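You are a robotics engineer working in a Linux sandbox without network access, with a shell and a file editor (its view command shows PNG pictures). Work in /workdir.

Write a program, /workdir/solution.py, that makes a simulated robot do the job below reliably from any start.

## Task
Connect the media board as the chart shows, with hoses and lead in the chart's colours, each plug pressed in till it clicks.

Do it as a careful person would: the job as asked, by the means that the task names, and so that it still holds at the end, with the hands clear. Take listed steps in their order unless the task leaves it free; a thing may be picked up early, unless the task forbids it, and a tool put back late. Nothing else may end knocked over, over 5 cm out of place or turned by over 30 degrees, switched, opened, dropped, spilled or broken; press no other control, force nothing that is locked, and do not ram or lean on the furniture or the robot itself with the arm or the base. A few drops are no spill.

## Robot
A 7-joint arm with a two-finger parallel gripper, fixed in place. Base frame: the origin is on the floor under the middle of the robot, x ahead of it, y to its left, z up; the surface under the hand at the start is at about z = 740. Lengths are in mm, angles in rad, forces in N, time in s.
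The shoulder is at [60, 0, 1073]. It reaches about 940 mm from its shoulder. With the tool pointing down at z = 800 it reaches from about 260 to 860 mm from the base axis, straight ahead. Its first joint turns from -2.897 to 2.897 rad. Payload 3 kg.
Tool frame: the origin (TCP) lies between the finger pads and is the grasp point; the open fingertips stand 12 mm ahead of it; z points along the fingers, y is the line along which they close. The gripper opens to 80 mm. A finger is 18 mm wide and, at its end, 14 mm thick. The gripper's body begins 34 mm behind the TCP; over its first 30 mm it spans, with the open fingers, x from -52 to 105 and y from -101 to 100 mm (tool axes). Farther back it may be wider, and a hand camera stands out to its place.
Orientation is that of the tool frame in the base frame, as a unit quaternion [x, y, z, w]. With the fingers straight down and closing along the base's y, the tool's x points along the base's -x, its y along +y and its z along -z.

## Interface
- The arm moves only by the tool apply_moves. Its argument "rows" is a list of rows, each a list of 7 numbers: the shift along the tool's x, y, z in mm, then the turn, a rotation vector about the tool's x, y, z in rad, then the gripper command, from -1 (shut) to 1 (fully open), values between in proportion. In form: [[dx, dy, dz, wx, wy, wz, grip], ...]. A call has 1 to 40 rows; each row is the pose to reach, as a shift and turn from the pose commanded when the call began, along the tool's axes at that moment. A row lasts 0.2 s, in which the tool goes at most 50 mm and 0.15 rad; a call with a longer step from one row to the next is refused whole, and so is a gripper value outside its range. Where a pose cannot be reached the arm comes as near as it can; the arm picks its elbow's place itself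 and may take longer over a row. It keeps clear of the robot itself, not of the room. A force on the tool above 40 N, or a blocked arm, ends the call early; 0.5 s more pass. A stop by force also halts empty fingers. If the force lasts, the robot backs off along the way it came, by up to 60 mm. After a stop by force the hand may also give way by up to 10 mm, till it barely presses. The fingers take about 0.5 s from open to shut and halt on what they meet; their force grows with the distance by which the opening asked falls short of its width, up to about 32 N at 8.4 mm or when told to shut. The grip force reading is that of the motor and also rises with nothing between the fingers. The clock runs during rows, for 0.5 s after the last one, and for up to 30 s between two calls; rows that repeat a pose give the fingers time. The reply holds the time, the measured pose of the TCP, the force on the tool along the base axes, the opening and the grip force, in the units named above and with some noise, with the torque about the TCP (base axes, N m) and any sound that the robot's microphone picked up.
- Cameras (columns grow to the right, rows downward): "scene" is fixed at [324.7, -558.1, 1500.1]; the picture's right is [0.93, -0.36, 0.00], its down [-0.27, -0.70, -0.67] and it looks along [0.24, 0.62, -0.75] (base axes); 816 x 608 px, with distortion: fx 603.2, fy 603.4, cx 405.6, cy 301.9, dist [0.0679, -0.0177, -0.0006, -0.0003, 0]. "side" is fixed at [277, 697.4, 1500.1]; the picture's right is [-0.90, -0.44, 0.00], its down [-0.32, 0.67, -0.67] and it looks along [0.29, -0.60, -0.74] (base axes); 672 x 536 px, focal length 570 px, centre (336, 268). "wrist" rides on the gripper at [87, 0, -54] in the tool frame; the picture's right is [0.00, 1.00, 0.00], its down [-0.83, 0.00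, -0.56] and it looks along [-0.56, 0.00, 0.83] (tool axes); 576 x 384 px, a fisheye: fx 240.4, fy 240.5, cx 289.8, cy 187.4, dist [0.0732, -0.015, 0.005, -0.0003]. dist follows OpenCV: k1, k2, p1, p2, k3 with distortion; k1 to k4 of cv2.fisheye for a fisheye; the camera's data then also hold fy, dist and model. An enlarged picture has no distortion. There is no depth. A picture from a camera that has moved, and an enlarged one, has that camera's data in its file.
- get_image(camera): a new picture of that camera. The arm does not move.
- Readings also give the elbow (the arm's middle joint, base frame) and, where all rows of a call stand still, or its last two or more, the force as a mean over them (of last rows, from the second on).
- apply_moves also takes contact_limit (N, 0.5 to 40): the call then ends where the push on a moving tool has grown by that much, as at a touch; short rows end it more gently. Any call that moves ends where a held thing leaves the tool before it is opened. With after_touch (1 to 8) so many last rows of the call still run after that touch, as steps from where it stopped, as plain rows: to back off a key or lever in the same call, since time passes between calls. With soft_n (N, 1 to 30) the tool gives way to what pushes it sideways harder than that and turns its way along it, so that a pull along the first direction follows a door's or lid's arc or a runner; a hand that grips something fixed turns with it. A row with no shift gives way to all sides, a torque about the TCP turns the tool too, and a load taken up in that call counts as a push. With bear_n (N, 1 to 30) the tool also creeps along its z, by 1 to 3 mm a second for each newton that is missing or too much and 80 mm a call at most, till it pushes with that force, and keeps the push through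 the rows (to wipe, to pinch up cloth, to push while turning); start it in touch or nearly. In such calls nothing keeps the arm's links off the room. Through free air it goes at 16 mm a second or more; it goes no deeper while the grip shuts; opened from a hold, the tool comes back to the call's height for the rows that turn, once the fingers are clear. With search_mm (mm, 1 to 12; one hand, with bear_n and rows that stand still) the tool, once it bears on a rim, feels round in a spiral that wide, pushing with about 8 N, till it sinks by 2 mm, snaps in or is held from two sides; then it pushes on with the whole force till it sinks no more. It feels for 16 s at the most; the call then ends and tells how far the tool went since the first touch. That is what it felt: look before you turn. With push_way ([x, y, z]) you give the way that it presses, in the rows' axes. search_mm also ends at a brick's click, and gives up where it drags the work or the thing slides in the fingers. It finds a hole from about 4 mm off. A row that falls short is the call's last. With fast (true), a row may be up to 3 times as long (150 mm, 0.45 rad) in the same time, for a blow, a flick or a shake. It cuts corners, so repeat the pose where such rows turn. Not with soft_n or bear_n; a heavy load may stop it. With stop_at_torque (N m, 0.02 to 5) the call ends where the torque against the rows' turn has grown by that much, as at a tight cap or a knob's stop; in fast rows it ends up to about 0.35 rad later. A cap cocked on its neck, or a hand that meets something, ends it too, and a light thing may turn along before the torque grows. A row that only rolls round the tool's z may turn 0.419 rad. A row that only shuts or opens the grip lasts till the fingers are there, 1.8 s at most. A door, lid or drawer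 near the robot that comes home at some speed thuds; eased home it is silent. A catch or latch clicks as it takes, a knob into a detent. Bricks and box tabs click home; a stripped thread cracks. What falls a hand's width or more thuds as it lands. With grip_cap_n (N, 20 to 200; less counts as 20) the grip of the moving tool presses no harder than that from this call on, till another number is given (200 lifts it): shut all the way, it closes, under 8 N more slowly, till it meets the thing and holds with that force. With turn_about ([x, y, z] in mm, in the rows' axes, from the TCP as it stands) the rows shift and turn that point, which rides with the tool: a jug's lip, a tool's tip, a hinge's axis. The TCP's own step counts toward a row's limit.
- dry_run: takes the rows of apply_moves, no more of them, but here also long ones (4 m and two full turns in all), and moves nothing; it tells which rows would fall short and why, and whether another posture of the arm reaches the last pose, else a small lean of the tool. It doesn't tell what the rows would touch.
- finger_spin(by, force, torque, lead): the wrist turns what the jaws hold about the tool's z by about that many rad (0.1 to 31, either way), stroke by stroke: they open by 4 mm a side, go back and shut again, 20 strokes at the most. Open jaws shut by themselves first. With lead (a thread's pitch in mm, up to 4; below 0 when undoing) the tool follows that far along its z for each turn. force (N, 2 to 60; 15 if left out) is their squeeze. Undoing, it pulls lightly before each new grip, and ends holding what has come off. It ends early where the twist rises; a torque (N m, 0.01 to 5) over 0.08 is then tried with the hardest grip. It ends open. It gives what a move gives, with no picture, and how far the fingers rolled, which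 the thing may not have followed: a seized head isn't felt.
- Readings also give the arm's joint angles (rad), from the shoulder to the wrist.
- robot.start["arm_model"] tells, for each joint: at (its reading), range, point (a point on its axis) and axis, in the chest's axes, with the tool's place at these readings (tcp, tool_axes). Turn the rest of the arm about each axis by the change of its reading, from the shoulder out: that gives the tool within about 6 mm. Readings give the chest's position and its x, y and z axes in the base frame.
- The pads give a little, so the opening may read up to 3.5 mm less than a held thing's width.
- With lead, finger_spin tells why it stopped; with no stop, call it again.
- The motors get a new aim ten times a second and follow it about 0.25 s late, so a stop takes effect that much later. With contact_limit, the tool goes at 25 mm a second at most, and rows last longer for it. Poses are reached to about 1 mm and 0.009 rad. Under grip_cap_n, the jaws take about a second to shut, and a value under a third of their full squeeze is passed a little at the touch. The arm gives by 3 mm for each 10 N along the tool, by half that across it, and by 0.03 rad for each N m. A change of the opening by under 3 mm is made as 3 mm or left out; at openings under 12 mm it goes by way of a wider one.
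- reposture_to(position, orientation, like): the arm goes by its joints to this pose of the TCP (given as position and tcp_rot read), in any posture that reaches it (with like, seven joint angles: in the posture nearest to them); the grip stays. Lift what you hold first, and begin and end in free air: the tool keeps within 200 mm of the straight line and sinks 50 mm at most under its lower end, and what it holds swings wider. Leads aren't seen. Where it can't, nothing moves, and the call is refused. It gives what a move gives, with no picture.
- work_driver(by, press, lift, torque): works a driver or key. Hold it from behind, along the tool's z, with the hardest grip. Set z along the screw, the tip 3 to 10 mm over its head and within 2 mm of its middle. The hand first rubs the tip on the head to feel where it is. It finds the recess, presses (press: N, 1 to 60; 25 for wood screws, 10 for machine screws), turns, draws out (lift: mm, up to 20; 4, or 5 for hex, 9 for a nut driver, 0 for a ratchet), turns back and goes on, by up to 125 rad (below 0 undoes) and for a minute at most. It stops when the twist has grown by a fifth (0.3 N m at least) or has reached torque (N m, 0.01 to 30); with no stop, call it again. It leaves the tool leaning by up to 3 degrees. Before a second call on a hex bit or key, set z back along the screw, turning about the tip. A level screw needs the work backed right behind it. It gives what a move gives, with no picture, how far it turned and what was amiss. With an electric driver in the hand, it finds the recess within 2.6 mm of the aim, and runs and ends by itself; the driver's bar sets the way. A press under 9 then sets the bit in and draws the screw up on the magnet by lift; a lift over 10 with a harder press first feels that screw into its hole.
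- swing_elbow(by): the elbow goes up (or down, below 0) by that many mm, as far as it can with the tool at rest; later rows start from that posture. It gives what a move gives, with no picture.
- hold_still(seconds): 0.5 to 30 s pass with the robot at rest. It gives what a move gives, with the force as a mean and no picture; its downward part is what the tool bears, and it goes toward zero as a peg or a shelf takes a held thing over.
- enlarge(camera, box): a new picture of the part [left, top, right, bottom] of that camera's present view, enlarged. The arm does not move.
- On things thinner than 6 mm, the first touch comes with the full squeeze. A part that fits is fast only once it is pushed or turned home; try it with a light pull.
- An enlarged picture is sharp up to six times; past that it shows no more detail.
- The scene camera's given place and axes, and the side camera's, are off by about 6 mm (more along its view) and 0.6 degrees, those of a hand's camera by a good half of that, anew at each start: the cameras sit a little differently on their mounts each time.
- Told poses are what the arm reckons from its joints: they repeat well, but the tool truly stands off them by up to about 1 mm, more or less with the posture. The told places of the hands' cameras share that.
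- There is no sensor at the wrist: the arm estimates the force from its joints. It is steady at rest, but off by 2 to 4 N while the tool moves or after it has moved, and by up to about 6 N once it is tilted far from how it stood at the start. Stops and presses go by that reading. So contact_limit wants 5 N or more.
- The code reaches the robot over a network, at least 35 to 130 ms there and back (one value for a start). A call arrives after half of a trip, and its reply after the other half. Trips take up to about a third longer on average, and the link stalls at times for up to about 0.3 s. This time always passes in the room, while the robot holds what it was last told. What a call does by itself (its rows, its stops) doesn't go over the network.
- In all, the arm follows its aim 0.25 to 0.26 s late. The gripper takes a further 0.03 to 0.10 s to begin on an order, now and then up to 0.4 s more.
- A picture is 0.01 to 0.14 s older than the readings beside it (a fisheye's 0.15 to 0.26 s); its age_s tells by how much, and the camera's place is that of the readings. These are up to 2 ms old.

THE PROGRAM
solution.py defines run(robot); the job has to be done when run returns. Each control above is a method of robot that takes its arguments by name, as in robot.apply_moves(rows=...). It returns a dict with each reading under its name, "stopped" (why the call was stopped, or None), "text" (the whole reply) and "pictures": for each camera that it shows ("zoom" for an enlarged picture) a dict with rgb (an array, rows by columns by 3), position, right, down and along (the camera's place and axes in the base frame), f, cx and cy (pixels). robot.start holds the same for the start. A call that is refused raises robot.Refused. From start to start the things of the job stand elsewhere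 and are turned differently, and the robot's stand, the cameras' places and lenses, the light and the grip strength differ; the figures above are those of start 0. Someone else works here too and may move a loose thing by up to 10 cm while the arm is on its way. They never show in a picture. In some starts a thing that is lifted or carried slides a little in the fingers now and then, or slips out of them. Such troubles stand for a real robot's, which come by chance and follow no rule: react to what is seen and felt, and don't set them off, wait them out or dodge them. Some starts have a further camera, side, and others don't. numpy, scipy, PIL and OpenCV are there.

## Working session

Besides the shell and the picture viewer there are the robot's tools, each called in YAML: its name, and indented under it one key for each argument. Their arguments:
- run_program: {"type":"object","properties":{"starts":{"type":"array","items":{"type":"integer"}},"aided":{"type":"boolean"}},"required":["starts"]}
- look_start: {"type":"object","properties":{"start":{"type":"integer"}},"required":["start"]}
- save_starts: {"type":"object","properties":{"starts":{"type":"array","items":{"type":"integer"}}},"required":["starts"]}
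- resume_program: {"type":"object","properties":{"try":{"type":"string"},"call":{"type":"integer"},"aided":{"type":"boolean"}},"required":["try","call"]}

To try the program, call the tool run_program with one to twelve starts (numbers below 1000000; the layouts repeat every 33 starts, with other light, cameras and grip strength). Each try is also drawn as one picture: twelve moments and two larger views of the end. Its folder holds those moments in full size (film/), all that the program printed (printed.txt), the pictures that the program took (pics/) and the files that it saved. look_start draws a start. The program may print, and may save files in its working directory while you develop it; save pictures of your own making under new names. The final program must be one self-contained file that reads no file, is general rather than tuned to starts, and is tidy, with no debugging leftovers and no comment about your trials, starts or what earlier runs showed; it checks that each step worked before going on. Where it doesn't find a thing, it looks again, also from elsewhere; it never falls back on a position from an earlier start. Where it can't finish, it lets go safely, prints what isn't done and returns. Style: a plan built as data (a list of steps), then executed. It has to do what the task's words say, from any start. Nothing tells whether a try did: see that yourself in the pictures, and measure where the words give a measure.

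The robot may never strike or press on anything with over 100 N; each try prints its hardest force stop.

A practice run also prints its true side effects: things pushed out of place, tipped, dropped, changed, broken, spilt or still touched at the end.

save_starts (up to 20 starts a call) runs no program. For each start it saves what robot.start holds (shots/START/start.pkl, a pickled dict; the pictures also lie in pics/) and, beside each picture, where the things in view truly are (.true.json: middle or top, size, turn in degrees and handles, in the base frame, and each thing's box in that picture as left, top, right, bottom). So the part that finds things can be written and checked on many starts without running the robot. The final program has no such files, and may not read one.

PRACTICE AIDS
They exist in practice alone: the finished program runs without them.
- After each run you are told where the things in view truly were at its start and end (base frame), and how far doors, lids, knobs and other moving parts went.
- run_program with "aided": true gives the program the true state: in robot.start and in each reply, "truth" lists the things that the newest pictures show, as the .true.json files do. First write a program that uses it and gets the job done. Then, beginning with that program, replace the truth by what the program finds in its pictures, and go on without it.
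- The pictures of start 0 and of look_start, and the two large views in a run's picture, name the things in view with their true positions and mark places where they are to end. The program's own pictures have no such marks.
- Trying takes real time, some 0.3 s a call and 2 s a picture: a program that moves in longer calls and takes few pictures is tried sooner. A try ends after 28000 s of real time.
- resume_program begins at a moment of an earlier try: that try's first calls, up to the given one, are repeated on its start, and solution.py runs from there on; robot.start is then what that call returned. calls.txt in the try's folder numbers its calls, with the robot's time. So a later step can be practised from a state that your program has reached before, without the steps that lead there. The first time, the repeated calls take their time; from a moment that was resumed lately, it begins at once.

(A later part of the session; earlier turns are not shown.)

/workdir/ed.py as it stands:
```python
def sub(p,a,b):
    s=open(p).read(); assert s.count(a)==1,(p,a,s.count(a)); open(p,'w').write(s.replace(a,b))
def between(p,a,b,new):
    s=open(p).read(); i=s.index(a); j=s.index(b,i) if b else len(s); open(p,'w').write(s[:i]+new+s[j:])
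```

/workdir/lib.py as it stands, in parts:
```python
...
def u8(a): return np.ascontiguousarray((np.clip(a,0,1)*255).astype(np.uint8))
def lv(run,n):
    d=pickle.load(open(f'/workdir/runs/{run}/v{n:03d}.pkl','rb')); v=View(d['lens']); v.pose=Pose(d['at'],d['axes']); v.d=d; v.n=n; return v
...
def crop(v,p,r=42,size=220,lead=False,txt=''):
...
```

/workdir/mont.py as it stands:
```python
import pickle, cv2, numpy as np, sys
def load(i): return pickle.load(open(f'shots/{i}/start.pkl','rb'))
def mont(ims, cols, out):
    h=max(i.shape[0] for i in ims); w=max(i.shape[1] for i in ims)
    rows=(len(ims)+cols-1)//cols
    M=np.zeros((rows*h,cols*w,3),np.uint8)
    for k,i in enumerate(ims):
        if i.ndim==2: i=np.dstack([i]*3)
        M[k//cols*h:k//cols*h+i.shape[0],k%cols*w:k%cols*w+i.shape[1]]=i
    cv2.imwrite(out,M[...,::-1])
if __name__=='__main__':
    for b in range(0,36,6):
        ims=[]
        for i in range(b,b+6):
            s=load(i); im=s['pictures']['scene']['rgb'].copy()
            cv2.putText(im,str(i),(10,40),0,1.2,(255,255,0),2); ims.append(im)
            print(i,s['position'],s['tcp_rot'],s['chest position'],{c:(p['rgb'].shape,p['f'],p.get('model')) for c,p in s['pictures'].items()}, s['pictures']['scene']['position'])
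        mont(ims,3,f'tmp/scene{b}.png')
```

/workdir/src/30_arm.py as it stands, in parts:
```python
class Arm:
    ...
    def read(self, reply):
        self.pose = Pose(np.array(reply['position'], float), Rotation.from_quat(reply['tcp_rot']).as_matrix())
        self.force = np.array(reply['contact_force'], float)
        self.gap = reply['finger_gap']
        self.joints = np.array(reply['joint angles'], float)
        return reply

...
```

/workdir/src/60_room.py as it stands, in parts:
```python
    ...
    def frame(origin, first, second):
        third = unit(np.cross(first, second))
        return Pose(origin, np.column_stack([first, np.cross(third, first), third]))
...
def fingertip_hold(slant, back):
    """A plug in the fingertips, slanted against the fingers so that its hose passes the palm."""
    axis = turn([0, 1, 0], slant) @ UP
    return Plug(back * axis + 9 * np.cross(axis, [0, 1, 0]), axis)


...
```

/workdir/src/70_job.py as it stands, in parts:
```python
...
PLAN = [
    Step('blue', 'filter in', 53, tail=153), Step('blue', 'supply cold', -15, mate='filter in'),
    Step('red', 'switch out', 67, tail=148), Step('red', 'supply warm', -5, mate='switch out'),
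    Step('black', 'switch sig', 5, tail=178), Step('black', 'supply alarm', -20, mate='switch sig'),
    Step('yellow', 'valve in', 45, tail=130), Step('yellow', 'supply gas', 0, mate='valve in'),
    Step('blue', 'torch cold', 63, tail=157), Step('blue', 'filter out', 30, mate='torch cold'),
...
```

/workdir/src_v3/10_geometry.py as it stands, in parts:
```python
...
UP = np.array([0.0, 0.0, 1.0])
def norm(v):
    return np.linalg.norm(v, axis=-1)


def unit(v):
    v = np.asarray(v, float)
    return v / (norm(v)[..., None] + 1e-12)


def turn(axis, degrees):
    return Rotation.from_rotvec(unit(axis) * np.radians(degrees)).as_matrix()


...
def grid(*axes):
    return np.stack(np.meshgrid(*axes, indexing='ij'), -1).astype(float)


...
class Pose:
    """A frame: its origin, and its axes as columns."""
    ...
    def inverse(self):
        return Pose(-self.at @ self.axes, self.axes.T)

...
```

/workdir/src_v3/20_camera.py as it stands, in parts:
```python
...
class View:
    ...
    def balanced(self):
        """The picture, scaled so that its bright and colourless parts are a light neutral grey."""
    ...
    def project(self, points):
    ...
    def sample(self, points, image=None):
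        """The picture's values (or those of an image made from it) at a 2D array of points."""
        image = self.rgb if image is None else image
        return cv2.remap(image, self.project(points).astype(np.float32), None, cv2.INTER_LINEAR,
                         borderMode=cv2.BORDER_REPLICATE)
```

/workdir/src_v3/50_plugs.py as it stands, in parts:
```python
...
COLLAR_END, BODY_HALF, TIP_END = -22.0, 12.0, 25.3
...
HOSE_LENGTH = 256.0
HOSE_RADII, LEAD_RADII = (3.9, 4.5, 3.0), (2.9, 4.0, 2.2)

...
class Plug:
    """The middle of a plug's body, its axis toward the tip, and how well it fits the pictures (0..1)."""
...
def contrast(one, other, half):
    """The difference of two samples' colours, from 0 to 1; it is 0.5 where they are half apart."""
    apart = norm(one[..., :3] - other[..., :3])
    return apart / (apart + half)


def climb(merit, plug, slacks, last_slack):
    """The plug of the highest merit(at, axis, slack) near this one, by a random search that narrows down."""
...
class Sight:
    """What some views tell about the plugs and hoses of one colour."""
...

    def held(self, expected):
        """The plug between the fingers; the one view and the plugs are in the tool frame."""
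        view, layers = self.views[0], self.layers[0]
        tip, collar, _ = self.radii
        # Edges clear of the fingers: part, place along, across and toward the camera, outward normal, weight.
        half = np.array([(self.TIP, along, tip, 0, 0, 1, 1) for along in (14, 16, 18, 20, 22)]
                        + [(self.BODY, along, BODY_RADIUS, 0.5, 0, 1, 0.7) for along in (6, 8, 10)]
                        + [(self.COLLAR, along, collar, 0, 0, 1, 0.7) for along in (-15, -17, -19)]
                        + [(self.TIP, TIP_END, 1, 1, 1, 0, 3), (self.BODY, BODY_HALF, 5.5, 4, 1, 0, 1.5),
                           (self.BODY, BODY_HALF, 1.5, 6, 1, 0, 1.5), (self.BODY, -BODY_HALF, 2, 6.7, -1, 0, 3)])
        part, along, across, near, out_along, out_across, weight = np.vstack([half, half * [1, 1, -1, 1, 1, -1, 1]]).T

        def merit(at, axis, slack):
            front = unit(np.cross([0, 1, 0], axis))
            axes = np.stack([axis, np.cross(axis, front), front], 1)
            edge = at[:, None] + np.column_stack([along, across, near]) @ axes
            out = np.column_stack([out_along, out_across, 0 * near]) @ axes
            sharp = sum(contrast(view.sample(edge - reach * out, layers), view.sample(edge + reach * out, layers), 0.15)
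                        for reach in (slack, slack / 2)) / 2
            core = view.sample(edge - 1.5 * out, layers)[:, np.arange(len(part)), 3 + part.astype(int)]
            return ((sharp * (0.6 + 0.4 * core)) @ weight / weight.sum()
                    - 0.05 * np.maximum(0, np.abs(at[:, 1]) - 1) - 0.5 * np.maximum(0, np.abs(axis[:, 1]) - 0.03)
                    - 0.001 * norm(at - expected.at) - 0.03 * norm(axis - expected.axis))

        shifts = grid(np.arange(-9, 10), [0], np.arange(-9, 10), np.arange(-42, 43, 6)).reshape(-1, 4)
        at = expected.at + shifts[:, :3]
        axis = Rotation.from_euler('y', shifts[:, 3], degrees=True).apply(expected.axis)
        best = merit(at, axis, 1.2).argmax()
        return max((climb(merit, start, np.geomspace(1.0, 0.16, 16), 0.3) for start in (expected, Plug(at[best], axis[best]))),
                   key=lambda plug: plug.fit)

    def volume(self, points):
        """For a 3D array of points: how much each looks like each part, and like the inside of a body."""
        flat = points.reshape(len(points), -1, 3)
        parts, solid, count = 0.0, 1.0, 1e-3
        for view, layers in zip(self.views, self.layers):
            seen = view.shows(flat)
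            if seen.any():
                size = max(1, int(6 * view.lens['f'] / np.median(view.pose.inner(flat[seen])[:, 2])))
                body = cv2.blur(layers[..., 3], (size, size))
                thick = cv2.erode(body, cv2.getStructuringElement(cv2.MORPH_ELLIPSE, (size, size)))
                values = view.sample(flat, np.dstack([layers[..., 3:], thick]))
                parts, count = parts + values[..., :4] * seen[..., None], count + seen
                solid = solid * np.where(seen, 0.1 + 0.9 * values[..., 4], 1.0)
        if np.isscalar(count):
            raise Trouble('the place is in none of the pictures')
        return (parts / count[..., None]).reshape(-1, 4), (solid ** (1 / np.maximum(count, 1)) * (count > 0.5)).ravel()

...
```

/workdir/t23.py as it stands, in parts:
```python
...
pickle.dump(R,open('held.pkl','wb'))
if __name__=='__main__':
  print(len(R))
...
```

```bash
cd /workdir && cat > t24.py <<'E'
import pickle,numpy as np
R=pickle.load(open('held.pkl','rb'))
for r in R:
    if r['col']=='black' and r['P'] and r['run']>'025':
        h=np.radians(r['h']); M=np.array([[np.cos(h),np.sin(h)],[-np.sin(h),np.cos(h)]])
        print(r['run'],r['sock'],'v%d'%r['v'],r['slant'],'pitch',r['pitch'],'al',r['along'],'n',r['n'],' '.join('(%s)x%.1f z%.1f F%.0f%s'%(p[0],(M@p[1][:2])[0],p[1][2],p[3][2],'!'*p[4]) for p in r['P']))
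E
python3 t24.py
cat > t22.py <<'E'
from lib import *
ims=[]; S=[('028_start4',30,46),('028_start7',34,43),('028_start8',30,43),('028_start7',38,37)]
for run,n,sl in S:
    v=lv(run,n); v.pose=Pose(v.d['tcp'],v.d['R']).inverse()@v.pose
    h=fingertip_hold(sl,8); s=Sight([v],'black').held(h); nn=np.cross(h.axis,[0,1,0])
    v.rgb=v.rgb**.6
    ims+= [crop(v,s,r=30,size=480,lead=True)]
for run,n,col in S:
    v=lv(run,n); ims.append(cv2.resize(u8(v.rgb**.6),(480,480)))
mont(ims,4,'/tmp/a.png')
E
python3 t22.py
```

```text
025_start1 switch sig v34 40 pitch 1.3 al -0.6 n 0.4 (7 0 0)x-0.1 z-4.7 F6 (18 0 0)x-0.3 z-13.4 F10!
025_start1 supply alarm v38 37 pitch 0.1 al -0.7 n 0.9 (7 0 0)x-0.2 z-4.7 F6 (18 0 0)x-0.6 z-10.0 F17 (22 0 0)x-0.7 z-14.1 F17!
025_start11 switch sig v29 46 pitch 1.8 al -0.2 n 1.1 (7 0 0)x-0.5 z-4.8 F8 (18 0 0)x-0.5 z-9.3 F18 (22 0 0)x-0.6 z-13.6 F18!
025_start11 supply alarm v33 37 pitch -7.9 al -0.1 n 3.3 (7 0 0)x0.3 z-4.3 F5 (18 0 0)x-0.3 z-8.1 F16 (22 0 0)x-1.0 z-10.2 F20 (23 -2 0)x-1.5 z-15.0 F15!
025_start2 switch sig v39 43 pitch 0.5 al 0.3 n -0.4 (7 0 0)x0.3 z-4.7 F6 (18 0 0)x0.2 z-9.5 F15 (22 0 0)x0.2 z-13.5 F15!
025_start2 supply alarm v43 40 pitch 1.5 al -0.3 n -0.4 (7 0 0)x0.0 z-4.2 F5 (18 0 0)x0.2 z-8.6 F15 (22 0 0)x0.9 z-9.4 F22 (23 -2 0)x0.7 z-10.2 F22 (23 2 0)x1.0 z-10.6 F20 (24 0 1.5)x0.1 z-14.6 F16!
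025_start23 switch sig v39 40 pitch 0.6 al -1.2 n -0.7 (7 0 0)x0.1 z-4.6 F5 (18 0 0)x0.0 z-9.5 F15 (22 0 0)x-0.1 z-13.7 F14!
025_start23 supply alarm v43 37 pitch -2.4 al -0.9 n 1.7 (7 0 0)x-0.5 z-4.2 F5 (18 0 0)x-0.5 z-9.6 F16 (22 0 0)x-0.6 z-13.7 F15!
025_start24 switch sig v40 46 pitch 0.8 al -0.4 n 1.4 (7 0 0)x0.3 z-4.2 F3 (18 0 0)x0.1 z-12.6 F7!
025_start24 supply alarm v44 37 pitch -5.3 al -2.7 n -1.7 (7 0 0)x0.6 z-5.0 F6 (18 0 0)x0.3 z-10.1 F15 (22 0 0)x0.7 z-14.2 F15!
025_start6 switch sig v31 43 pitch 2.8 al -0.6 n 3.6 (7 0 0)x0.1 z-4.1 F7 (18 0 0)x0.3 z-8.2 F20 (22 0 0)x0.5 z-8.8 F26 (23 -2 0)x-0.4 z-14.4 F21!
025_start6 supply alarm v35 46 pitch 2.7 al 0.5 n 0.8 (7 0 0)x0.9 z-3.8 F5 (18 0 0)x0.9 z-7.8 F19 (22 0 0)x1.0 z-9.7 F20 (23 -2 0)x-0.2 z-13.6 F19!
027_start19 switch sig v30 40 pitch -4.2 al -1.7 n -2.2 (18 0 0)x0.1 z-9.2 F29 (22 0 0)x0.2 z-13.2 F30!
027_start19 supply alarm v34 43 pitch 2.2 al 0.6 n 0.5 (18 0 0)x0.1 z-7.0 F27 (22 0 0)x-0.2 z-7.8 F36
027_start19 supply alarm v35 43 pitch -4.8 al -0.3 n -2.0 (18 0 0)x-0.3 z-12.9 F16!
027_start24 switch sig v31 46 pitch 1.9 al -0.6 n 1.6 (18 0 0)x-0.3 z-8.2 F16 (22 0 0)x-0.3 z-12.3 F14!
027_start24 supply alarm v35 37 pitch -4.6 al -1.6 n -4.4 (18 0 0)x-0.1 z-7.5 F19 (22 0 0)x-0.0 z-8.3 F25 (23 -2 0)x-0.9 z-10.4 F23 (23 2 0)x-0.2 z-10.3 F22 (24 0 1.5)x-1.1 z-12.6 F21 (24 0 -1.5)x-1.0 z-14.2 F15!
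028_start19 switch sig v30 40 pitch 2.0 al -2.3 n 1.7 (18 0 0)x-0.3 z-12.9 F13!
028_start19 supply alarm v34 37 pitch 0.7 al -0.5 n -1.2 (18 0 0)x-0.1 z-13.1 F15!
028_start3 switch sig v28 46 pitch 0.3 al 0.2 n -0.2 (18 0 0)x-0.4 z-13.1 F6!
028_start4 switch sig v30 46 pitch 2.8 al -0.7 n 1.5 (18 0 0)x0.3 z-7.0 F19 (22 0 0)x0.9 z-7.3 F25 (23 -2 0)x0.4 z-8.4 F25 (23 2 0)x-3.9 z-21.2 F0!
028_start4 supply alarm v34 37 pitch -4.8 al -0.9 n -1.2 (18 0 0)x0.4 z-7.1 F22 (22 0 0)x0.2 z-8.3 F27 (23 -2 0)x-0.7 z-14.1 F20!
028_start5 switch sig v30 46 pitch 1.0 al -0.3 n 1.1 (18 0 0)x-0.4 z-12.8 F15!
028_start5 supply alarm v34 37 pitch 1.7 al -0.6 n 1.2 (18 0 0)x-0.2 z-9.3 F21 (22 0 0)x-0.4 z-13.2 F22!
028_start7 switch sig v34 43 pitch 1.8 al -0.9 n 3.3 (18 0 0)x0.6 z-7.1 F19 (22 0 0)x0.6 z-8.2 F23 (23 -2 0)x-0.5 z-10.4 F21 (23 2 0)x0.5 z-11.3 F20 (24 0 1.5)x-0.7 z-14.9 F16!
028_start7 supply alarm v38 37 pitch -6.0 al -2.7 n -1.9 (18 0 0)x-0.1 z-6.5 F23 (22 0 0)x0.4 z-7.0 F28 (23 -2 0)x-0.5 z-9.8 F28 (23 2 0)x-0.1 z-10.2 F25 (24 0 1.5)x-1.0 z-14.8 F19!
028_start8 switch sig v30 43 pitch 2.4 al -0.2 n 3.3 (18 0 0)x0.3 z-7.5 F18 (22 0 0)x0.9 z-7.9 F25 (23 -2 0)x-0.0 z-9.8 F24 (23 2 0)x0.8 z-9.8 F22 (24 0 1.5)x-0.1 z-11.7 F21 (24 0 -1.5)x-0.1 z-12.6 F20 (25 -4 0)x-1.5 z-15.1 F18!
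028_start8 supply alarm v34 37 pitch 0.6 al -1.5 n -0.5 (18 0 0)x-0.3 z-8.1 F20 (22 0 0)x-0.2 z-8.8 F24 (23 -2 0)x-1.4 z-13.4 F19!
```

View /tmp/a.png

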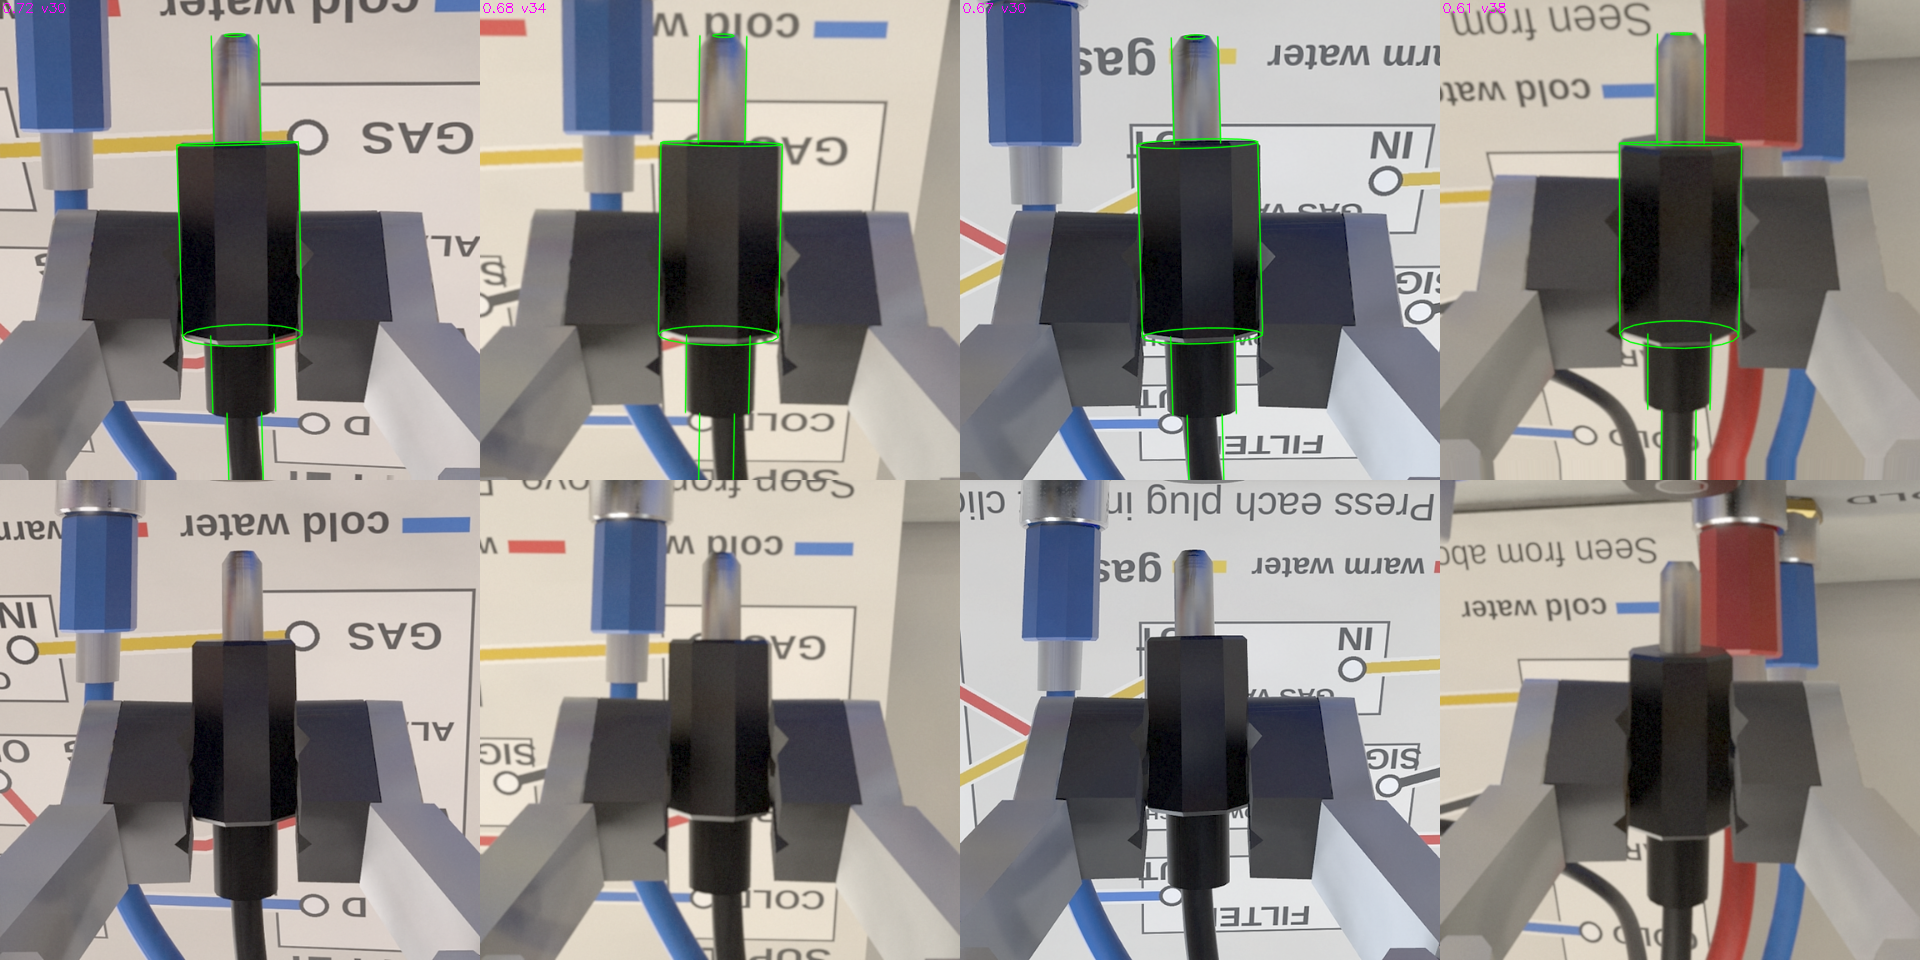

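```bash
cd /workdir && cat > t25.py <<'E'
from lib import *
R=[r for r in pickle.load(open('held.pkl','rb')) if r['slant']]
def load_(r):
    v=lv(r['run'],r['v']); v.pose=Pose(v.d['tcp'],v.d['R']).inverse()@v.pose
    v.im=np.sqrt(cv2.GaussianBlur(v.balanced(),(0,0),1.0)+.02).astype(np.float32); v.lens={k:x for k,x in v.lens.items() if k!='rgb'}; v.d=None; return v
def init(r):
    h=fingertip_hold(r['slant'],{37:7,40:8}.get(r['slant'],8.5)); n=np.cross(h.axis,[0,1,0])
    ax=unit(h.axis+np.tan(np.radians(r['pitch']))*n); tip=h.tip+r['along']*h.axis+r['n']*n; at=tip-TIP_END*ax
    return np.array([*at,r['slant']-r['pitch'],0.])
NAMES='tip col tipend endr colend cham bodyr'.split()
def model(D):
    tip,col,te,er,ce,ch,br=D; k=br/7.55
    half=[(a,tip,0,0,0,1) for a in (14,16,18,20,21.5)]+[(a,col,0,0,0,1) for a in (-15.5,-17,-18.5,-20)]+[(te,.5,er,-er,1,0),(ch,tip-.7,0,0,.55,.83),
        (12,1.5,7.4*k,np.sqrt(tip**2-2.25),1,0),(12,4.8,5.8*k,-5.8*k,1,0),(12,6.3,4.1*k,-4.1*k,1,0),(-12,1.5,7.4*k,4.2,-1,0),(-12,5.6,5.0*k,-5*k,-1,0),(ce,col-.8,2.5,-2.5,-1,0)]+[(a,br,0,0,0,1) for a in (7,10)]
    half=np.array(half,float); return np.vstack([half,half*[1,-1,1,1,1,-1]])
def edges(v,x,D):
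    al,ac,near,far,oa,oc=model(D).T; at=x[:3]; axis=unit(turn([0,1,0],x[3])@UP+[0,np.radians(x[4]),0])
    side=unit(np.cross(axis,v.pose.at-at)); front=np.cross(side,axis)
    facing=oa*((v.pose.at-at)@axis-al)>0
    A=np.array([axis,side,front]); return at+np.c_[al,ac,np.where(facing,far,near)]@A, np.c_[oa,oc,0*oa]@A
def measure(v,x,D,reach):
    E,O=edges(v,x,D); t=np.linspace(-reach,reach,41); T=np.cross(O,unit(v.pose.at-x[:3]))
    P=sum(v.sample(E[:,None]+t[None,:,None]*O[:,None]+s*T[:,None],v.im) for s in (-.4,-.2,0,.2,.4))/5
    g=norm(P[:,2:]-P[:,:-2])/(t[2]-t[0]); g=g*np.exp(-.5*(t[1:-1]/reach)**2); w=(g/(g.max(1,keepdims=True)+1e-9))**8; off=(w*t[1:-1]).sum(1)/(w.sum(1)+1e-9)
    px=v.project(E+off[:,None]*O); nn=v.project(E+O)-v.project(E); return px,nn/norm(nn)[:,None]**2*np.minimum(1,g.max(1)/.3)[:,None]
def res(v,x,D,m): return ((v.project(edges(v,x,D)[0])-m[0])*m[1]).sum(1)
def fit(v,x,D,W):
    for reach in (1.2,.9,.6,.5):
        m=measure(v,x,D,reach); f=least_squares(lambda x:res(v,x,D,m)*W,x,loss='soft_l1',f_scale=.08); x=f.x
    return x,m
if __name__=='__main__':
  for lead in (True,False):
    S=[r for r in R if (r['col']=='black')==lead and r['k']==0 and r['gap']<14.2][-70:]; V=[load_(r) for r in S]; X=[init(r) for r in S]
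    D=np.array([2.9,4.0,25.3,1.5,-22,24.3,7.55] if lead else [3.9,4.5,25.3,2.3,-22,24.3,7.55]); W=np.ones(38)
    for it in range(5):
        F=[fit(v,x,D,W) for v,x in zip(V,X)]; X=[f[0] for f in F]; H=np.eye(7)*1e-2; g=np.zeros(7); RR=[]
        for v,(x,m) in zip(V,F):
            r=res(v,x,D,m); RR.append(r); w=(1+(r/.08)**2)**-.25
            Jx=np.array([(res(v,x+1e-3*e,D,m)-r)/1e-3 for e in np.eye(5)]).T*w[:,None]; Jd=np.array([(res(v,x,D+1e-3*e,m)-r)/1e-3 for e in np.eye(7)]).T*w[:,None]
            Q=np.eye(len(r))-Jx@np.linalg.pinv(Jx); H+=Jd.T@Q@Jd; g+=Jd.T@Q@(r*w)
        D=D-1.5*np.linalg.solve(H,g)
    print('lead',lead,len(S),dict(zip(NAMES,D.round(2))),'sd',.06*np.sqrt(np.diag(np.linalg.inv(H))))
    RR=np.array(RR); print(' med',np.median(RR,0)[:19]); print(' mad',np.median(abs(RR),0)[:19])
    first=[s.socket for s in PLAN if not s.mate]
    for f in (True,False): print(' first' if f else ' second',' '.join('%.0f>%.1f'%(r['pitch'],r['slant']-x[3]) for r,x in zip(S,X) if (r['sock'] in first)==f))
E
time python3 t25.py
```

```text
lead True 33 {'tip': np.float64(3.05), 'col': np.float64(4.46), 'tipend': np.float64(25.34), 'endr': np.float64(1.41), 'colend': np.float64(-22.22), 'cham': np.float64(24.5), 'bodyr': np.float64(7.65)} sd [0.   0.   0.03 0.22 0.02 0.02 0.01]
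 med [ 0.    0.   -0.01  0.01  0.01 -0.04 -0.03  0.02  0.03  0.02  0.01 -0.01  0.01 -0.02 -0.11  0.09  0.01  0.04  0.02]
 mad [0.04 0.04 0.03 0.02 0.04 0.05 0.03 0.03 0.04 0.03 0.04 0.01 0.02 0.03 0.11 0.09 0.03 0.1  0.07]
 first 2>-1.2 2>0.9 1>-0.0 1>-0.0 2>-0.1 4>2.4 1>-0.1 2>0.3 0>-1.0 1>-0.4 1>1.0 3>0.3 -4>-1.0 2>1.5 2>0.6 0>-0.9 3>1.0 1>0.6 2>-0.0 2>0.1
 second 1>-0.4 1>-1.8 -1>-3.1 -8>-9.7 0>-1.9 -8>-12.5 -2>-4.4 2>0.8 -5>-8.9 1>-0.7 -5>-6.9 2>-0.7 -6>-11.3
lead False 70 {'tip': np.float64(4.05), 'col': np.float64(4.59), 'tipend': np.float64(25.25), 'endr': np.float64(2.7), 'colend': np.float64(-22.47), 'cham': np.float64(24.46), 'bodyr': np.float64(7.69)} sd [0.   0.   0.03 0.19 0.01 0.02 0.01]
 med [ 0.   -0.   -0.    0.01  0.02 -0.03 -0.01  0.02  0.03  0.    0.01 -0.01  0.01  0.   -0.06 -0.02  0.02  0.03  0.02]
 mad [0.03 0.03 0.04 0.05 0.06 0.05 0.03 0.03 0.04 0.03 0.04 0.03 0.03 0.03 0.11 0.05 0.07 0.09 0.08]
 first -4>-2.3 -0>-0.6 1>-0.2 -3>-2.3 -0>-0.8 1>0.2 0>0.0 -0>-0.3 1>0.4 2>0.7 0>0.9 -4>-4.1 0>-0.6 1>-0.0 -0>-0.9 -2>-1.8 0>-0.3 -0>-1.8 0>-0.9 -3>-4.0 1>0.8 1>0.0 -0>-2.8 1>-0.4 -1>-1.4 0>-0.4 -0>-0.9 0>-0.7 0>-1.0 -2>-2.0 1>-0.8 -1>-1.1 -4>-4.2 0>-0.3 0>0.0 1>-0.1 -0>0.3 -3>-5.1 -7>-10.1 -0>-0.9 1>0.3
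 second -5>-3.2 -8>-6.3 -14>-17.7 -5>-3.0 -3>-4.5 -4>-5.1 -8>-7.2 -5>-4.3 -5>-3.1 -2>-2.6 -4>0.3 -4>-3.6 -7>-5.6 -4>-5.4 -7>-6.3 -7>-6.0 -6>-4.3 -4>-4.9 -5>-2.4 -3>-1.5 -4>-3.5 -10>-9.8 -2>-1.2 -3>-1.8 -3>-2.6 -3>-3.2 -2>-3.0 -6>-8.3 -4>-4.4
real	0m17.341s
user	0m16.725s
sys	0m0.515s
```

```bash
cd /workdir && cp -r src src_v4 && python3 - <<'E'
from ed import *
sub('src/50_plugs.py',"HOSE_RADII, LEAD_RADII = (3.9, 4.5, 3.0), (2.9, 4.0, 2.2)","HOSE_RADII, LEAD_RADII = (4.0, 4.55, 3.0), (3.0, 4.45, 2.2)")
between('src/50_plugs.py',"    def held(self, expected):","    def volume(",'''    def held(self, expected):
        """The plug between the fingers; the one view and the plugs are in the tool frame."""
        view, layers = self.views[0], self.layers[0]
        tip, collar, _ = self.radii
        # Edges clear of the fingers: part, place along and across the axis, place toward the camera (with the end
        # face hidden, and with it showing), outward normal, weight.
        half = np.array([(self.TIP, along, tip, 0, 0, 0, 1, 1) for along in (14, 16, 18, 20, 21.5)]
                        + [(self.COLLAR, along, collar, 0, 0, 0, 1, 1) for along in (-16, -18, -20)]
                        + [(self.BODY, along, 7.65, 0, 0, 0, 1, 0.4) for along in (7, 10)]
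                        + [(self.TIP, TIP_END, 0.5, tip - 1.5, 1.5 - tip, 1, 0, 2),
                           (self.TIP, 24.5, tip - 0.7, 0, 0, 0.55, 0.83, 1),
                           (self.BODY, BODY_HALF, 1.5, 7.5, tip - 0.3, 1, 0, 1.5),
                           (self.BODY, BODY_HALF, 4.8, 5.9, -5.9, 1, 0, 1),
                           (self.BODY, BODY_HALF, 6.3, 4.2, -4.2, 1, 0, 1),
                           (self.BODY, -BODY_HALF, 1.5, 7.5, 4.2, -1, 0, 2),
                           (self.BODY, -BODY_HALF, 5.6, 5.1, -5.1, -1, 0, 1),
                           (self.COLLAR, -22.3, collar - 0.8, 2.5, -2.5, -1, 0, 1)])
        edges = np.vstack([half, half * [1, 1, -1, 1, 1, 1, -1, 1]])
        part, along, across, hidden, showing, out_along, out_across, weight = edges.T

        def merit(at, axis, slack):
            side = unit(np.cross(axis, view.pose.at - at))
            front = np.cross(side, axis)
            facing = out_along * (np.sum((view.pose.at - at) * axis, 1)[:, None] - along) > 0
            axes = np.stack([axis, side], 1)
            edge = at[:, None] + edges[:, 1:3] @ axes + np.where(facing, showing, hidden)[..., None] * front[:, None]
            out = edges[:, 5:7] @ axes
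            sharp = sum(contrast(view.sample(edge - reach * out, layers), view.sample(edge + reach * out, layers), 0.15)
                        for reach in (slack, slack / 2)) / 2
            core = view.sample(edge - 1.5 * out, layers)[:, np.arange(len(part)), 3 + part.astype(int)]
            return ((sharp * (0.6 + 0.4 * core)) @ weight / weight.sum()
                    - 0.05 * np.maximum(0, np.abs(at[:, 1]) - 1) - 0.5 * np.maximum(0, np.abs(axis[:, 1]) - 0.03)
                    - 0.001 * norm(at - expected.at) - 0.03 * norm(axis - expected.axis))

        places = expected.at + grid(np.arange(-9, 9.1, 0.75), [0], np.arange(-9, 9.1, 0.75)).reshape(-1, 3)
        starts = []
        for pitch in range(-42, 43, 7):
            axis = turn([0, 1, 0], pitch) @ expected.axis
            merits = merit(places, np.tile(axis, (len(places), 1)), 1.0)
            starts.append(Plug(places[merits.argmax()], axis, merits.max()))
        starts = sorted(starts, key=lambda plug: -plug.fit)[:3]
        return max((climb(merit, start, np.geomspace(0.8, 0.16, 16), 0.3) for start in (expected, *starts)),
                   key=lambda plug: plug.fit)

''')
E
cat > t26.py <<'E'
from t25 import *
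import multiprocessing as mp
def one(r):
    v=lv(r['run'],r['v']); v.pose=Pose(v.d['tcp'],v.d['R']).inverse()@v.pose
    h=fingertip_hold(r['slant'],{37:7,40:8}.get(r['slant'],8.5)); t=time.process_time(); s=Sight([v],r['col']).held(h); t=time.process_time()-t
    sl=np.degrees(np.arctan2(s.axis[0],s.axis[2])); v=load_(r)
    D=np.array([3.05,4.46,25.3,1.5,-22.25,24.5,7.65] if r['col']=='black' else [4.05,4.59,25.3,2.6,-22.4,24.5,7.68]); W=np.ones(38); W[[17,18,36,37]]=.3
    x,m=fit(v,np.array([*s.at,sl,np.degrees(s.axis[1])]),D,W); tip=x[:3]+TIP_END*turn([0,1,0],x[3])@UP; n=np.cross(h.axis,[0,1,0])
    return r['slant']-sl,r['slant']-x[3],s.fit,(s.tip-h.tip)@n,(tip-h.tip)@n,t
if __name__=='__main__':
    cv2.setNumThreads(1); S=R[-170:]; O=np.array(mp.Pool(2).map(one,S)); print('t',O[:,5].mean(),'climb-lsq',np.percentile(O[:,0]-O[:,1],[2,16,50,84,98]),'n',np.percentile(O[:,3]-O[:,4],[2,16,50,84,98]),'fit',np.percentile(O[:,2],[0,5,50]))
    K=np.array([r['k']==0 for r in S]); print('n new-old',np.percentile((O[:,3]-[r['n'] for r in S])[K],[2,16,50,84,98]))
    for r,o in zip(S,O):
        if abs(o[0]-o[1])>2 or len(r['P'])>2 or r['k']: print(r['run'],r['sock'],r['v'],'k',r['k'],'old',r['pitch'],'climb,lsq',o[:5],'gap',r['gap'],'presses',len(r['P']))
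    pickle.dump((S,O),open('t26.pkl','wb'))
E
OMP_NUM_THREADS=1 OPENBLAS_NUM_THREADS=1 python3 t26.py
```

```text
t 0.2529240909411765 climb-lsq [-1.96 -0.68 -0.24  0.63  1.77] n [-1.35 -0.78 -0.38  0.25  1.25] fit [0.49 0.56 0.63]
n new-old [0.08 0.8  1.57 2.19 3.66]
025_start2 supply warm 24 k 0 old -6.0 climb,lsq [-2.75 -3.66  0.57  2.33  1.43] gap 13.9 presses 5
025_start2 switch sig 39 k 0 old 0.5 climb,lsq [-1.92 -1.01  0.68  0.71  1.28] gap 13.8 presses 3
025_start2 supply alarm 43 k 0 old 1.5 climb,lsq [-1.32 -0.88  0.71  1.1   1.61] gap 14.6 presses 6
025_start2 valve in 47 k 0 old -1.9 climb,lsq [-3.48 -3.66  0.59 -1.02 -0.53] gap 13.9 presses 3
025_start2 supply gas 51 k 0 old -9.1 climb,lsq [-7.49 -6.27  0.59 -3.18 -2.  ] gap 14.3 presses 3
025_start2 torch cold 64 k 0 old -0.2 climb,lsq [0.1  0.13 0.6  1.75 2.29] gap 13.9 presses 3
025_start2 filter out 68 k 0 old -2.4 climb,lsq [-3.89 -1.94  0.64  0.37  1.02] gap 13.8 presses 3
025_start2 switch in 72 k 0 old -0.8 climb,lsq [-0.15 -0.24  0.62  0.49  0.58] gap 13.8 presses 3
025_start2 torch gas 76 k 0 old -0.5 climb,lsq [-1.07 -0.66  0.63  1.11  1.64] gap 13.9 presses 3
025_start2 torch warm 80 k 0 old -8.9 climb,lsq [-10.84 -10.51   0.6   -5.66  -5.27] gap 13.8 presses 3
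025_start2 valve out 84 k 0 old -7.0 climb,lsq [-5.45 -5.83  0.62  0.33  0.31] gap 13.8 presses 3
025_start23 filter in 10 k 0 old -0.5 climb,lsq [-0.51  0.13  0.58  2.23  3.03] gap 14.1 presses 4
025_start23 supply cold 14 k 0 old -3.5 climb,lsq [-1.18 -1.75  0.5   3.27  3.38] gap 14.5 presses 4
025_start23 switch out 20 k 0 old 0.6 climb,lsq [-0.76 -0.38  0.61  0.31  0.63] gap 14.1 presses 3
025_start23 supply warm 24 k 0 old -7.9 climb,lsq [-6.01 -6.11  0.57  1.45  0.86] gap 14.1 presses 5
025_start23 switch sig 39 k 0 old 0.6 climb,lsq [-0.99 -0.52  0.7   0.48  0.88] gap 14.1 presses 3
025_start23 supply alarm 43 k 0 old -2.4 climb,lsq [-5.72 -4.54  0.68  2.35  3.09] gap 13.7 presses 3
025_start23 valve in 47 k 0 old 0.7 climb,lsq [-0.68 -1.3   0.63  2.33  2.26] gap 14.1 presses 3
025_start23 supply gas 51 k 0 old -8.0 climb,lsq [-5.23 -4.76  0.59 -1.66 -0.74] gap 14.1 presses 5
025_start23 torch cold 55 k 0 old -0.2 climb,lsq [-0.96 -0.3   0.63  0.46  1.04] gap 14.1 presses 3
025_start23 filter out 59 k 0 old -4.3 climb,lsq [-5.67 -5.16  0.62 -0.41  0.44] gap 14.7 presses 4
025_start23 switch in 63 k 0 old 0.4 climb,lsq [-0.03  0.15  0.63  0.86  1.13] gap 14.1 presses 3
025_start23 torch gas 67 k 0 old -2.5 climb,lsq [-3.1  -2.69  0.59 -1.48 -1.11] gap 14.1 presses 3
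025_start23 torch warm 71 k 0 old -7.0 climb,lsq [-6.3  -6.93  0.6   0.88  0.72] gap 14.3 presses 3
025_start23 valve out 75 k 0 old -8.2 climb,lsq [-5.58 -6.69  0.62 -0.19 -0.47] gap 14.7 presses 3
025_start24 supply cold 17 k 1 old -4.6 climb,lsq [-3.81 -2.78  0.67  0.81  0.15] gap 14.4 presses 1
025_start24 supply cold 18 k 2 old -0.1 climb,lsq [-3.19 -4.47  0.66  1.11  0.79] gap 14.4 presses 2
025_start24 supply cold 23 k 1 old -2.8 climb,lsq [-4.76 -4.8   0.67  0.78  0.86] gap 14.1 presses 3
025_start24 switch out 29 k 0 old -1.2 climb,lsq [-2.7  -2.41  0.6   1.39  1.87] gap 13.8 presses 3
025_start24 supply warm 34 k 1 old -1.0 climb,lsq [-5.06 -5.13  0.64  1.94  1.65] gap 13.8 presses 3
025_start24 supply alarm 44 k 0 old -5.3 climb,lsq [-9.09 -8.71  0.68 -1.62 -1.45] gap 14.7 presses 3
025_start24 valve in 49 k 1 old 0.1 climb,lsq [-0.63 -0.37  0.65  1.52  1.92] gap 14.1 presses 1
025_start24 valve in 50 k 2 old 0.0 climb,lsq [-0.43 -0.35  0.62  1.99  2.18] gap 14.1 presses 2
025_start24 supply gas 54 k 0 old -6.9 climb,lsq [-5.77 -5.71  0.62 -2.35 -1.74] gap 13.8 presses 3
025_start24 torch cold 76 k 0 old 0.0 climb,lsq [-3.96 -3.69  0.61  0.43  0.97] gap 13.8 presses 3
025_start24 filter out 80 k 0 old -5.8 climb,lsq [-5.54 -5.74  0.64 -0.36 -0.4 ] gap 14.7 presses 4
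025_start24 switch in 84 k 0 old -3.3 climb,lsq [-4.87 -4.76  0.65  0.42  0.93] gap 13.8 presses 3
025_start24 torch gas 88 k 0 old -0.4 climb,lsq [-0.16 -0.53  0.6   2.16  2.29] gap 13.8 presses 3
025_start24 torch warm 92 k 0 old -6.3 climb,lsq [-5.46 -8.06  0.61 -1.13 -1.18] gap 14.1 presses 1
025_start24 torch warm 93 k 1 old -0.3 climb,lsq [-6.35 -7.5   0.67 -0.24  0.14] gap 13.8 presses 2
025_start24 valve out 97 k 0 old -8.8 climb,lsq [-6.15 -5.77  0.67 -2.28 -1.4 ] gap 13.8 presses 5
025_start6 supply cold 14 k 0 old -1.6 climb,lsq [ 0.24 -0.43  0.61  4.99  4.38] gap 14.3 presses 3
025_start6 switch out 20 k 0 old 0.7 climb,lsq [0.23 0.48 0.6  2.1  2.59] gap 14.0 presses 3
025_start6 supply warm 24 k 0 old -11.9 climb,lsq [-5.29 -7.6   0.61  1.17 -0.9 ] gap 14.0 presses 1
025_start6 supply warm 25 k 1 old 5.8 climb,lsq [-5.54 -5.    0.63  1.42  2.11] gap 13.6 presses 3
025_start6 switch sig 31 k 0 old 2.8 climb,lsq [-0.31  0.23  0.67  5.21  5.77] gap 14.0 presses 4
025_start6 supply alarm 35 k 0 old 2.7 climb,lsq [0.48 1.02 0.68 2.06 2.51] gap 14.3 presses 4
025_start6 supply gas 43 k 0 old -3.6 climb,lsq [-2.5  -2.26  0.62  3.3   4.06] gap 14.0 presses 3
025_start6 filter out 51 k 0 old -3.7 climb,lsq [-4.76 -4.15  0.66  0.33  0.97] gap 14.3 presses 4
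026_start24 filter in 21 k 1 old -0.1 climb,lsq [-4.86 -4.5   0.65 -0.43  0.08] gap 13.8 presses 0
026_start24 filter in 22 k 2 old -0.6 climb,lsq [-4.23 -3.93  0.64 -0.17  0.2 ] gap 13.8 presses 0
026_start24 filter in 31 k 1 old -1.3 climb,lsq [ 0.02 -0.9   0.58  2.61  2.  ] gap 14.7 presses 0
026_start24 filter in 32 k 2 old 1.3 climb,lsq [-2.64 -1.87  0.58 -0.18  1.14] gap 14.7 presses 0
027_start19 supply alarm 35 k 1 old -4.8 climb,lsq [-2.99 -4.47  0.69  1.21 -0.25] gap 13.9 presses 1
027_start24 supply warm 25 k 1 old 5.1 climb,lsq [-7.55 -8.41  0.57 -2.41 -2.46] gap 13.8 presses 2
027_start24 switch sig 31 k 0 old 1.9 climb,lsq [-1.57  0.8   0.65  1.93  3.49] gap 14.1 presses 2
027_start24 supply alarm 35 k 0 old -4.6 climb,lsq [-7.22 -9.07  0.67 -2.7  -4.25] gap 14.1 presses 6
028_start3 supply cold 14 k 0 old -7.8 climb,lsq [-6.42 -6.89  0.67  1.42  1.14] gap 14.0 presses 3
028_start3 valve out 77 k 0 old -4.4 climb,lsq [-5.14 -1.19  0.64  0.69  2.02] gap 14.0 presses 2
028_start4 switch sig 30 k 0 old 2.8 climb,lsq [0.06 0.99 0.73 2.84 3.36] gap 13.9 presses 4
028_start4 supply alarm 34 k 0 old -4.8 climb,lsq [-7.48 -6.94  0.74  0.21  0.45] gap 13.9 presses 3
028_start4 valve out 66 k 0 old 3.2 climb,lsq [-4.76 -6.41  0.64  0.6   0.17] gap 14.5 presses 10
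028_start4 valve out 67 k 1 old -2.3 climb,lsq [-22.71 -22.91   0.66  -8.35  -8.1 ] gap 13.9 presses 10
028_start4 valve out 68 k 2 old 5.1 climb,lsq [-36.35 -36.67   0.57 -12.61 -13.13] gap 13.9 presses 10
028_start5 filter in 10 k 0 old 0.7 climb,lsq [ 0.1  -0.36  0.62  5.18  5.65] gap 14.0 presses 3
028_start5 switch sig 30 k 0 old 1.0 climb,lsq [-1.58  0.52  0.72  2.27  3.52] gap 14.0 presses 1
028_start7 switch sig 34 k 0 old 1.8 climb,lsq [-0.14 -0.09  0.68  5.04  5.82] gap 13.8 presses 5
028_start7 supply alarm 38 k 0 old -6.0 climb,lsq [-11.06 -11.49   0.65   0.36  -0.27] gap 13.8 presses 5
028_start8 switch sig 30 k 0 old 2.4 climb,lsq [-0.33 -0.02  0.69  4.35  4.72] gap 13.9 presses 7
028_start8 supply alarm 34 k 0 old 0.6 climb,lsq [-2.36 -2.13  0.73  1.02  1.24] gap 14.4 presses 3
028_start8 filter out 50 k 0 old -2.3 climb,lsq [-2.99 -2.69  0.69  2.96  3.7 ] gap 13.9 presses 3
```

```bash
cd /workdir && cat > t27.py <<'E'
import pickle,re,numpy as np
np.set_printoptions(precision=1,suppress=True,linewidth=200)
S,O=pickle.load(open('t26.pkl','rb')); D={}
for r,o in zip(S,O):
    if r['run']<'028' or r['k'] or not r['P'] or not r['P'][-1][4] or len(r['P'])>3: continue
    L=open('runs/%s/log.txt'%r['run']).read(); L=L[L.index('held v%d '%r['v']):]; d=np.array(re.search(r' seat .*\[(.*?)\]\n',L)[1].split(),float)
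    h=np.radians(r['h']); M=np.array([[np.cos(h),np.sin(h)],[-np.sin(h),np.cos(h)]]); off=d+M@(r['F'][-1][1][:2]+r['P'][-1][1][:2])
    D.setdefault(r['run'],[]).append((off[0],off[0]+o[3]-r['n'],off[0]+o[4]-r['n'],off[1],r['col']=='black'))
for k,v in D.items():
    v=np.array(v); print(k,'mean',v.mean(0)[:4],'sd',v.std(0)[:4]); print('   new',v[:,1],'lead',v[v[:,4]>0,1])
E
python3 t27.py
```

```text
028_start19 mean [-0.2  1.1  1.5  0.2] sd [0.4 1.  0.8 0.4]
   new [ 1.9  3.7  1.6  2.5  0.6  0.2  0.  -0.4  1.3  0.6  0.4  1.3  1.5  0.9] lead [0.6 0.2]
028_start3 mean [ 0.3  1.9  2.5 -0.4] sd [0.7 0.6 0.5 0.4]
   new [1.  2.3 2.  1.6 0.8 1.7 2.7 2.4 2.7 1.2 1.9 2.  2. ] lead [0.8]
028_start4 mean [0.  1.4 1.6 0.1] sd [0.7 0.9 0.8 0.3]
   new [1.4 2.8 0.8 2.7 1.3 0.  1.5 0.8 1.  1.1 0.4 1.4 2.9] lead [1.3]
028_start5 mean [0.1 1.8 2.1 0.4] sd [0.6 0.6 0.4 0.3]
   new [1.9 3.  1.9 2.7 1.4 1.  1.6 0.8 2.1 1.3 1.7 1.5 1.8 2.6] lead [1.4 1. ]
028_start7 mean [0.5 2.3 2.6 0.1] sd [0.8 0.9 0.7 0.2]
   new [1.7 4.1 1.8 3.6 2.5 1.2 1.1 2.9 1.9 1.6 1.6 3.2] lead []
028_start8 mean [0.6 1.7 2.3 0.1] sd [0.6 0.4 0.6 0.2]
   new [1.4 1.5 2.1 1.6 0.9 1.2 1.8 1.4 2.6 1.8 1.8 1.9 1.7] lead [0.9]
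```

```bash
cd /workdir && cat > t28.py <<'E'
from t25 import *
import multiprocessing as mp, re, lib
SRC=open('src/50_plugs.py').read()
S=[]
for r in R:
    if r['run']<'028' or r['k'] or not r['P'] or not r['P'][-1][4] or len(r['P'])>3: continue
    L=open('runs/%s/log.txt'%r['run']).read(); L=L[L.index('held v%d '%r['v']):]; d=np.array(re.search(r' seat .*\[(.*?)\]\n',L)[1].split(),float)
    h=np.radians(r['h']); M=np.array([[np.cos(h),np.sin(h)],[-np.sin(h),np.cos(h)]]); off=d+M@(r['F'][-1][1][:2]+r['P'][-1][1][:2]); r['true']=r['n']-off[0]; S.append(r)
S0,O0=pickle.load(open('t26.pkl','rb')); LSQ={(r['run'],r['v']):o[1] for r,o in zip(S0,O0)}
def ev(ch):
    s=SRC
    for a,b in ch: assert a in s,a; s=s.replace(a,b)
    G=dict(vars(lib)); exec(s,G); E={}; P=[]
    for r in S:
        v=lv(r['run'],r['v']); v.pose=Pose(v.d['tcp'],v.d['R']).inverse()@v.pose
        h=fingertip_hold(r['slant'],{37:7,40:8}.get(r['slant'],8.5)); p=G['Sight']([v],r['col']).held(h); n=np.cross(h.axis,[0,1,0])
        E.setdefault(r['run'],[]).append((p.tip-h.tip)@n-r['true']); P.append(r['slant']-np.degrees(np.arctan2(p.axis[0],p.axis[2]))-LSQ[r['run'],r['v']])
    A=np.concatenate(list(E.values())); return '%s mean %.2f sd %.2f within %.2f max %.1f pitch %.2f sd %.2f'%([b for a,b in ch],A.mean(),A.std(),np.mean([np.std(e) for e in E.values()]),abs(A-A.mean()).max(),np.mean(P),np.std(P))
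if __name__=='__main__':
    cv2.setNumThreads(1)
    bw=("0, 1, 0.4) for along in (7, 10)","0, 1, 1) for along in (7, 10)"); fine=("0.8, 0.16, 16","0.8, 0.12, 24"); lin=("layers), 0.15)","layers), 0.4)"); tw=("(14, 16, 18, 20, 21.5)","(14, 17.5, 21)"); lg=("0.8, 0.16, 16","0.6, 0.2, 26")
    for o in mp.Pool(2).imap(ev,[[],[bw],[fine],[lin],[bw,tw],[lg],[bw,lg,lin],[bw,tw,lg]]): print(o)
E
OMP_NUM_THREADS=1 OPENBLAS_NUM_THREADS=1 python3 t28.py
```

```text
[] mean 1.68 sd 0.85 within 0.74 max 2.4 pitch -0.22 sd 0.85
['0, 1, 1) for along in (7, 10)'] mean 1.62 sd 0.84 within 0.72 max 2.4 pitch -0.29 sd 0.82
['0.8, 0.12, 24'] mean 1.72 sd 0.89 within 0.79 max 2.3 pitch -0.17 sd 0.87
['layers), 0.4)'] mean 1.70 sd 0.80 within 0.71 max 2.4 pitch -0.17 sd 0.87
['0, 1, 1) for along in (7, 10)', '(14, 17.5, 21)'] mean 1.67 sd 0.87 within 0.74 max 2.4 pitch -0.23 sd 0.85
['0.6, 0.2, 26'] mean 1.71 sd 0.89 within 0.78 max 2.4 pitch -0.17 sd 0.88
['0, 1, 1) for along in (7, 10)', '0.6, 0.2, 26', 'layers), 0.4)'] mean 1.73 sd 0.78 within 0.71 max 2.3 pitch -0.09 sd 0.87
['0, 1, 1) for along in (7, 10)', '(14, 17.5, 21)', '0.6, 0.2, 26'] mean 1.78 sd 0.88 within 0.80 max 2.3 pitch -0.03 sd 0.88
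```

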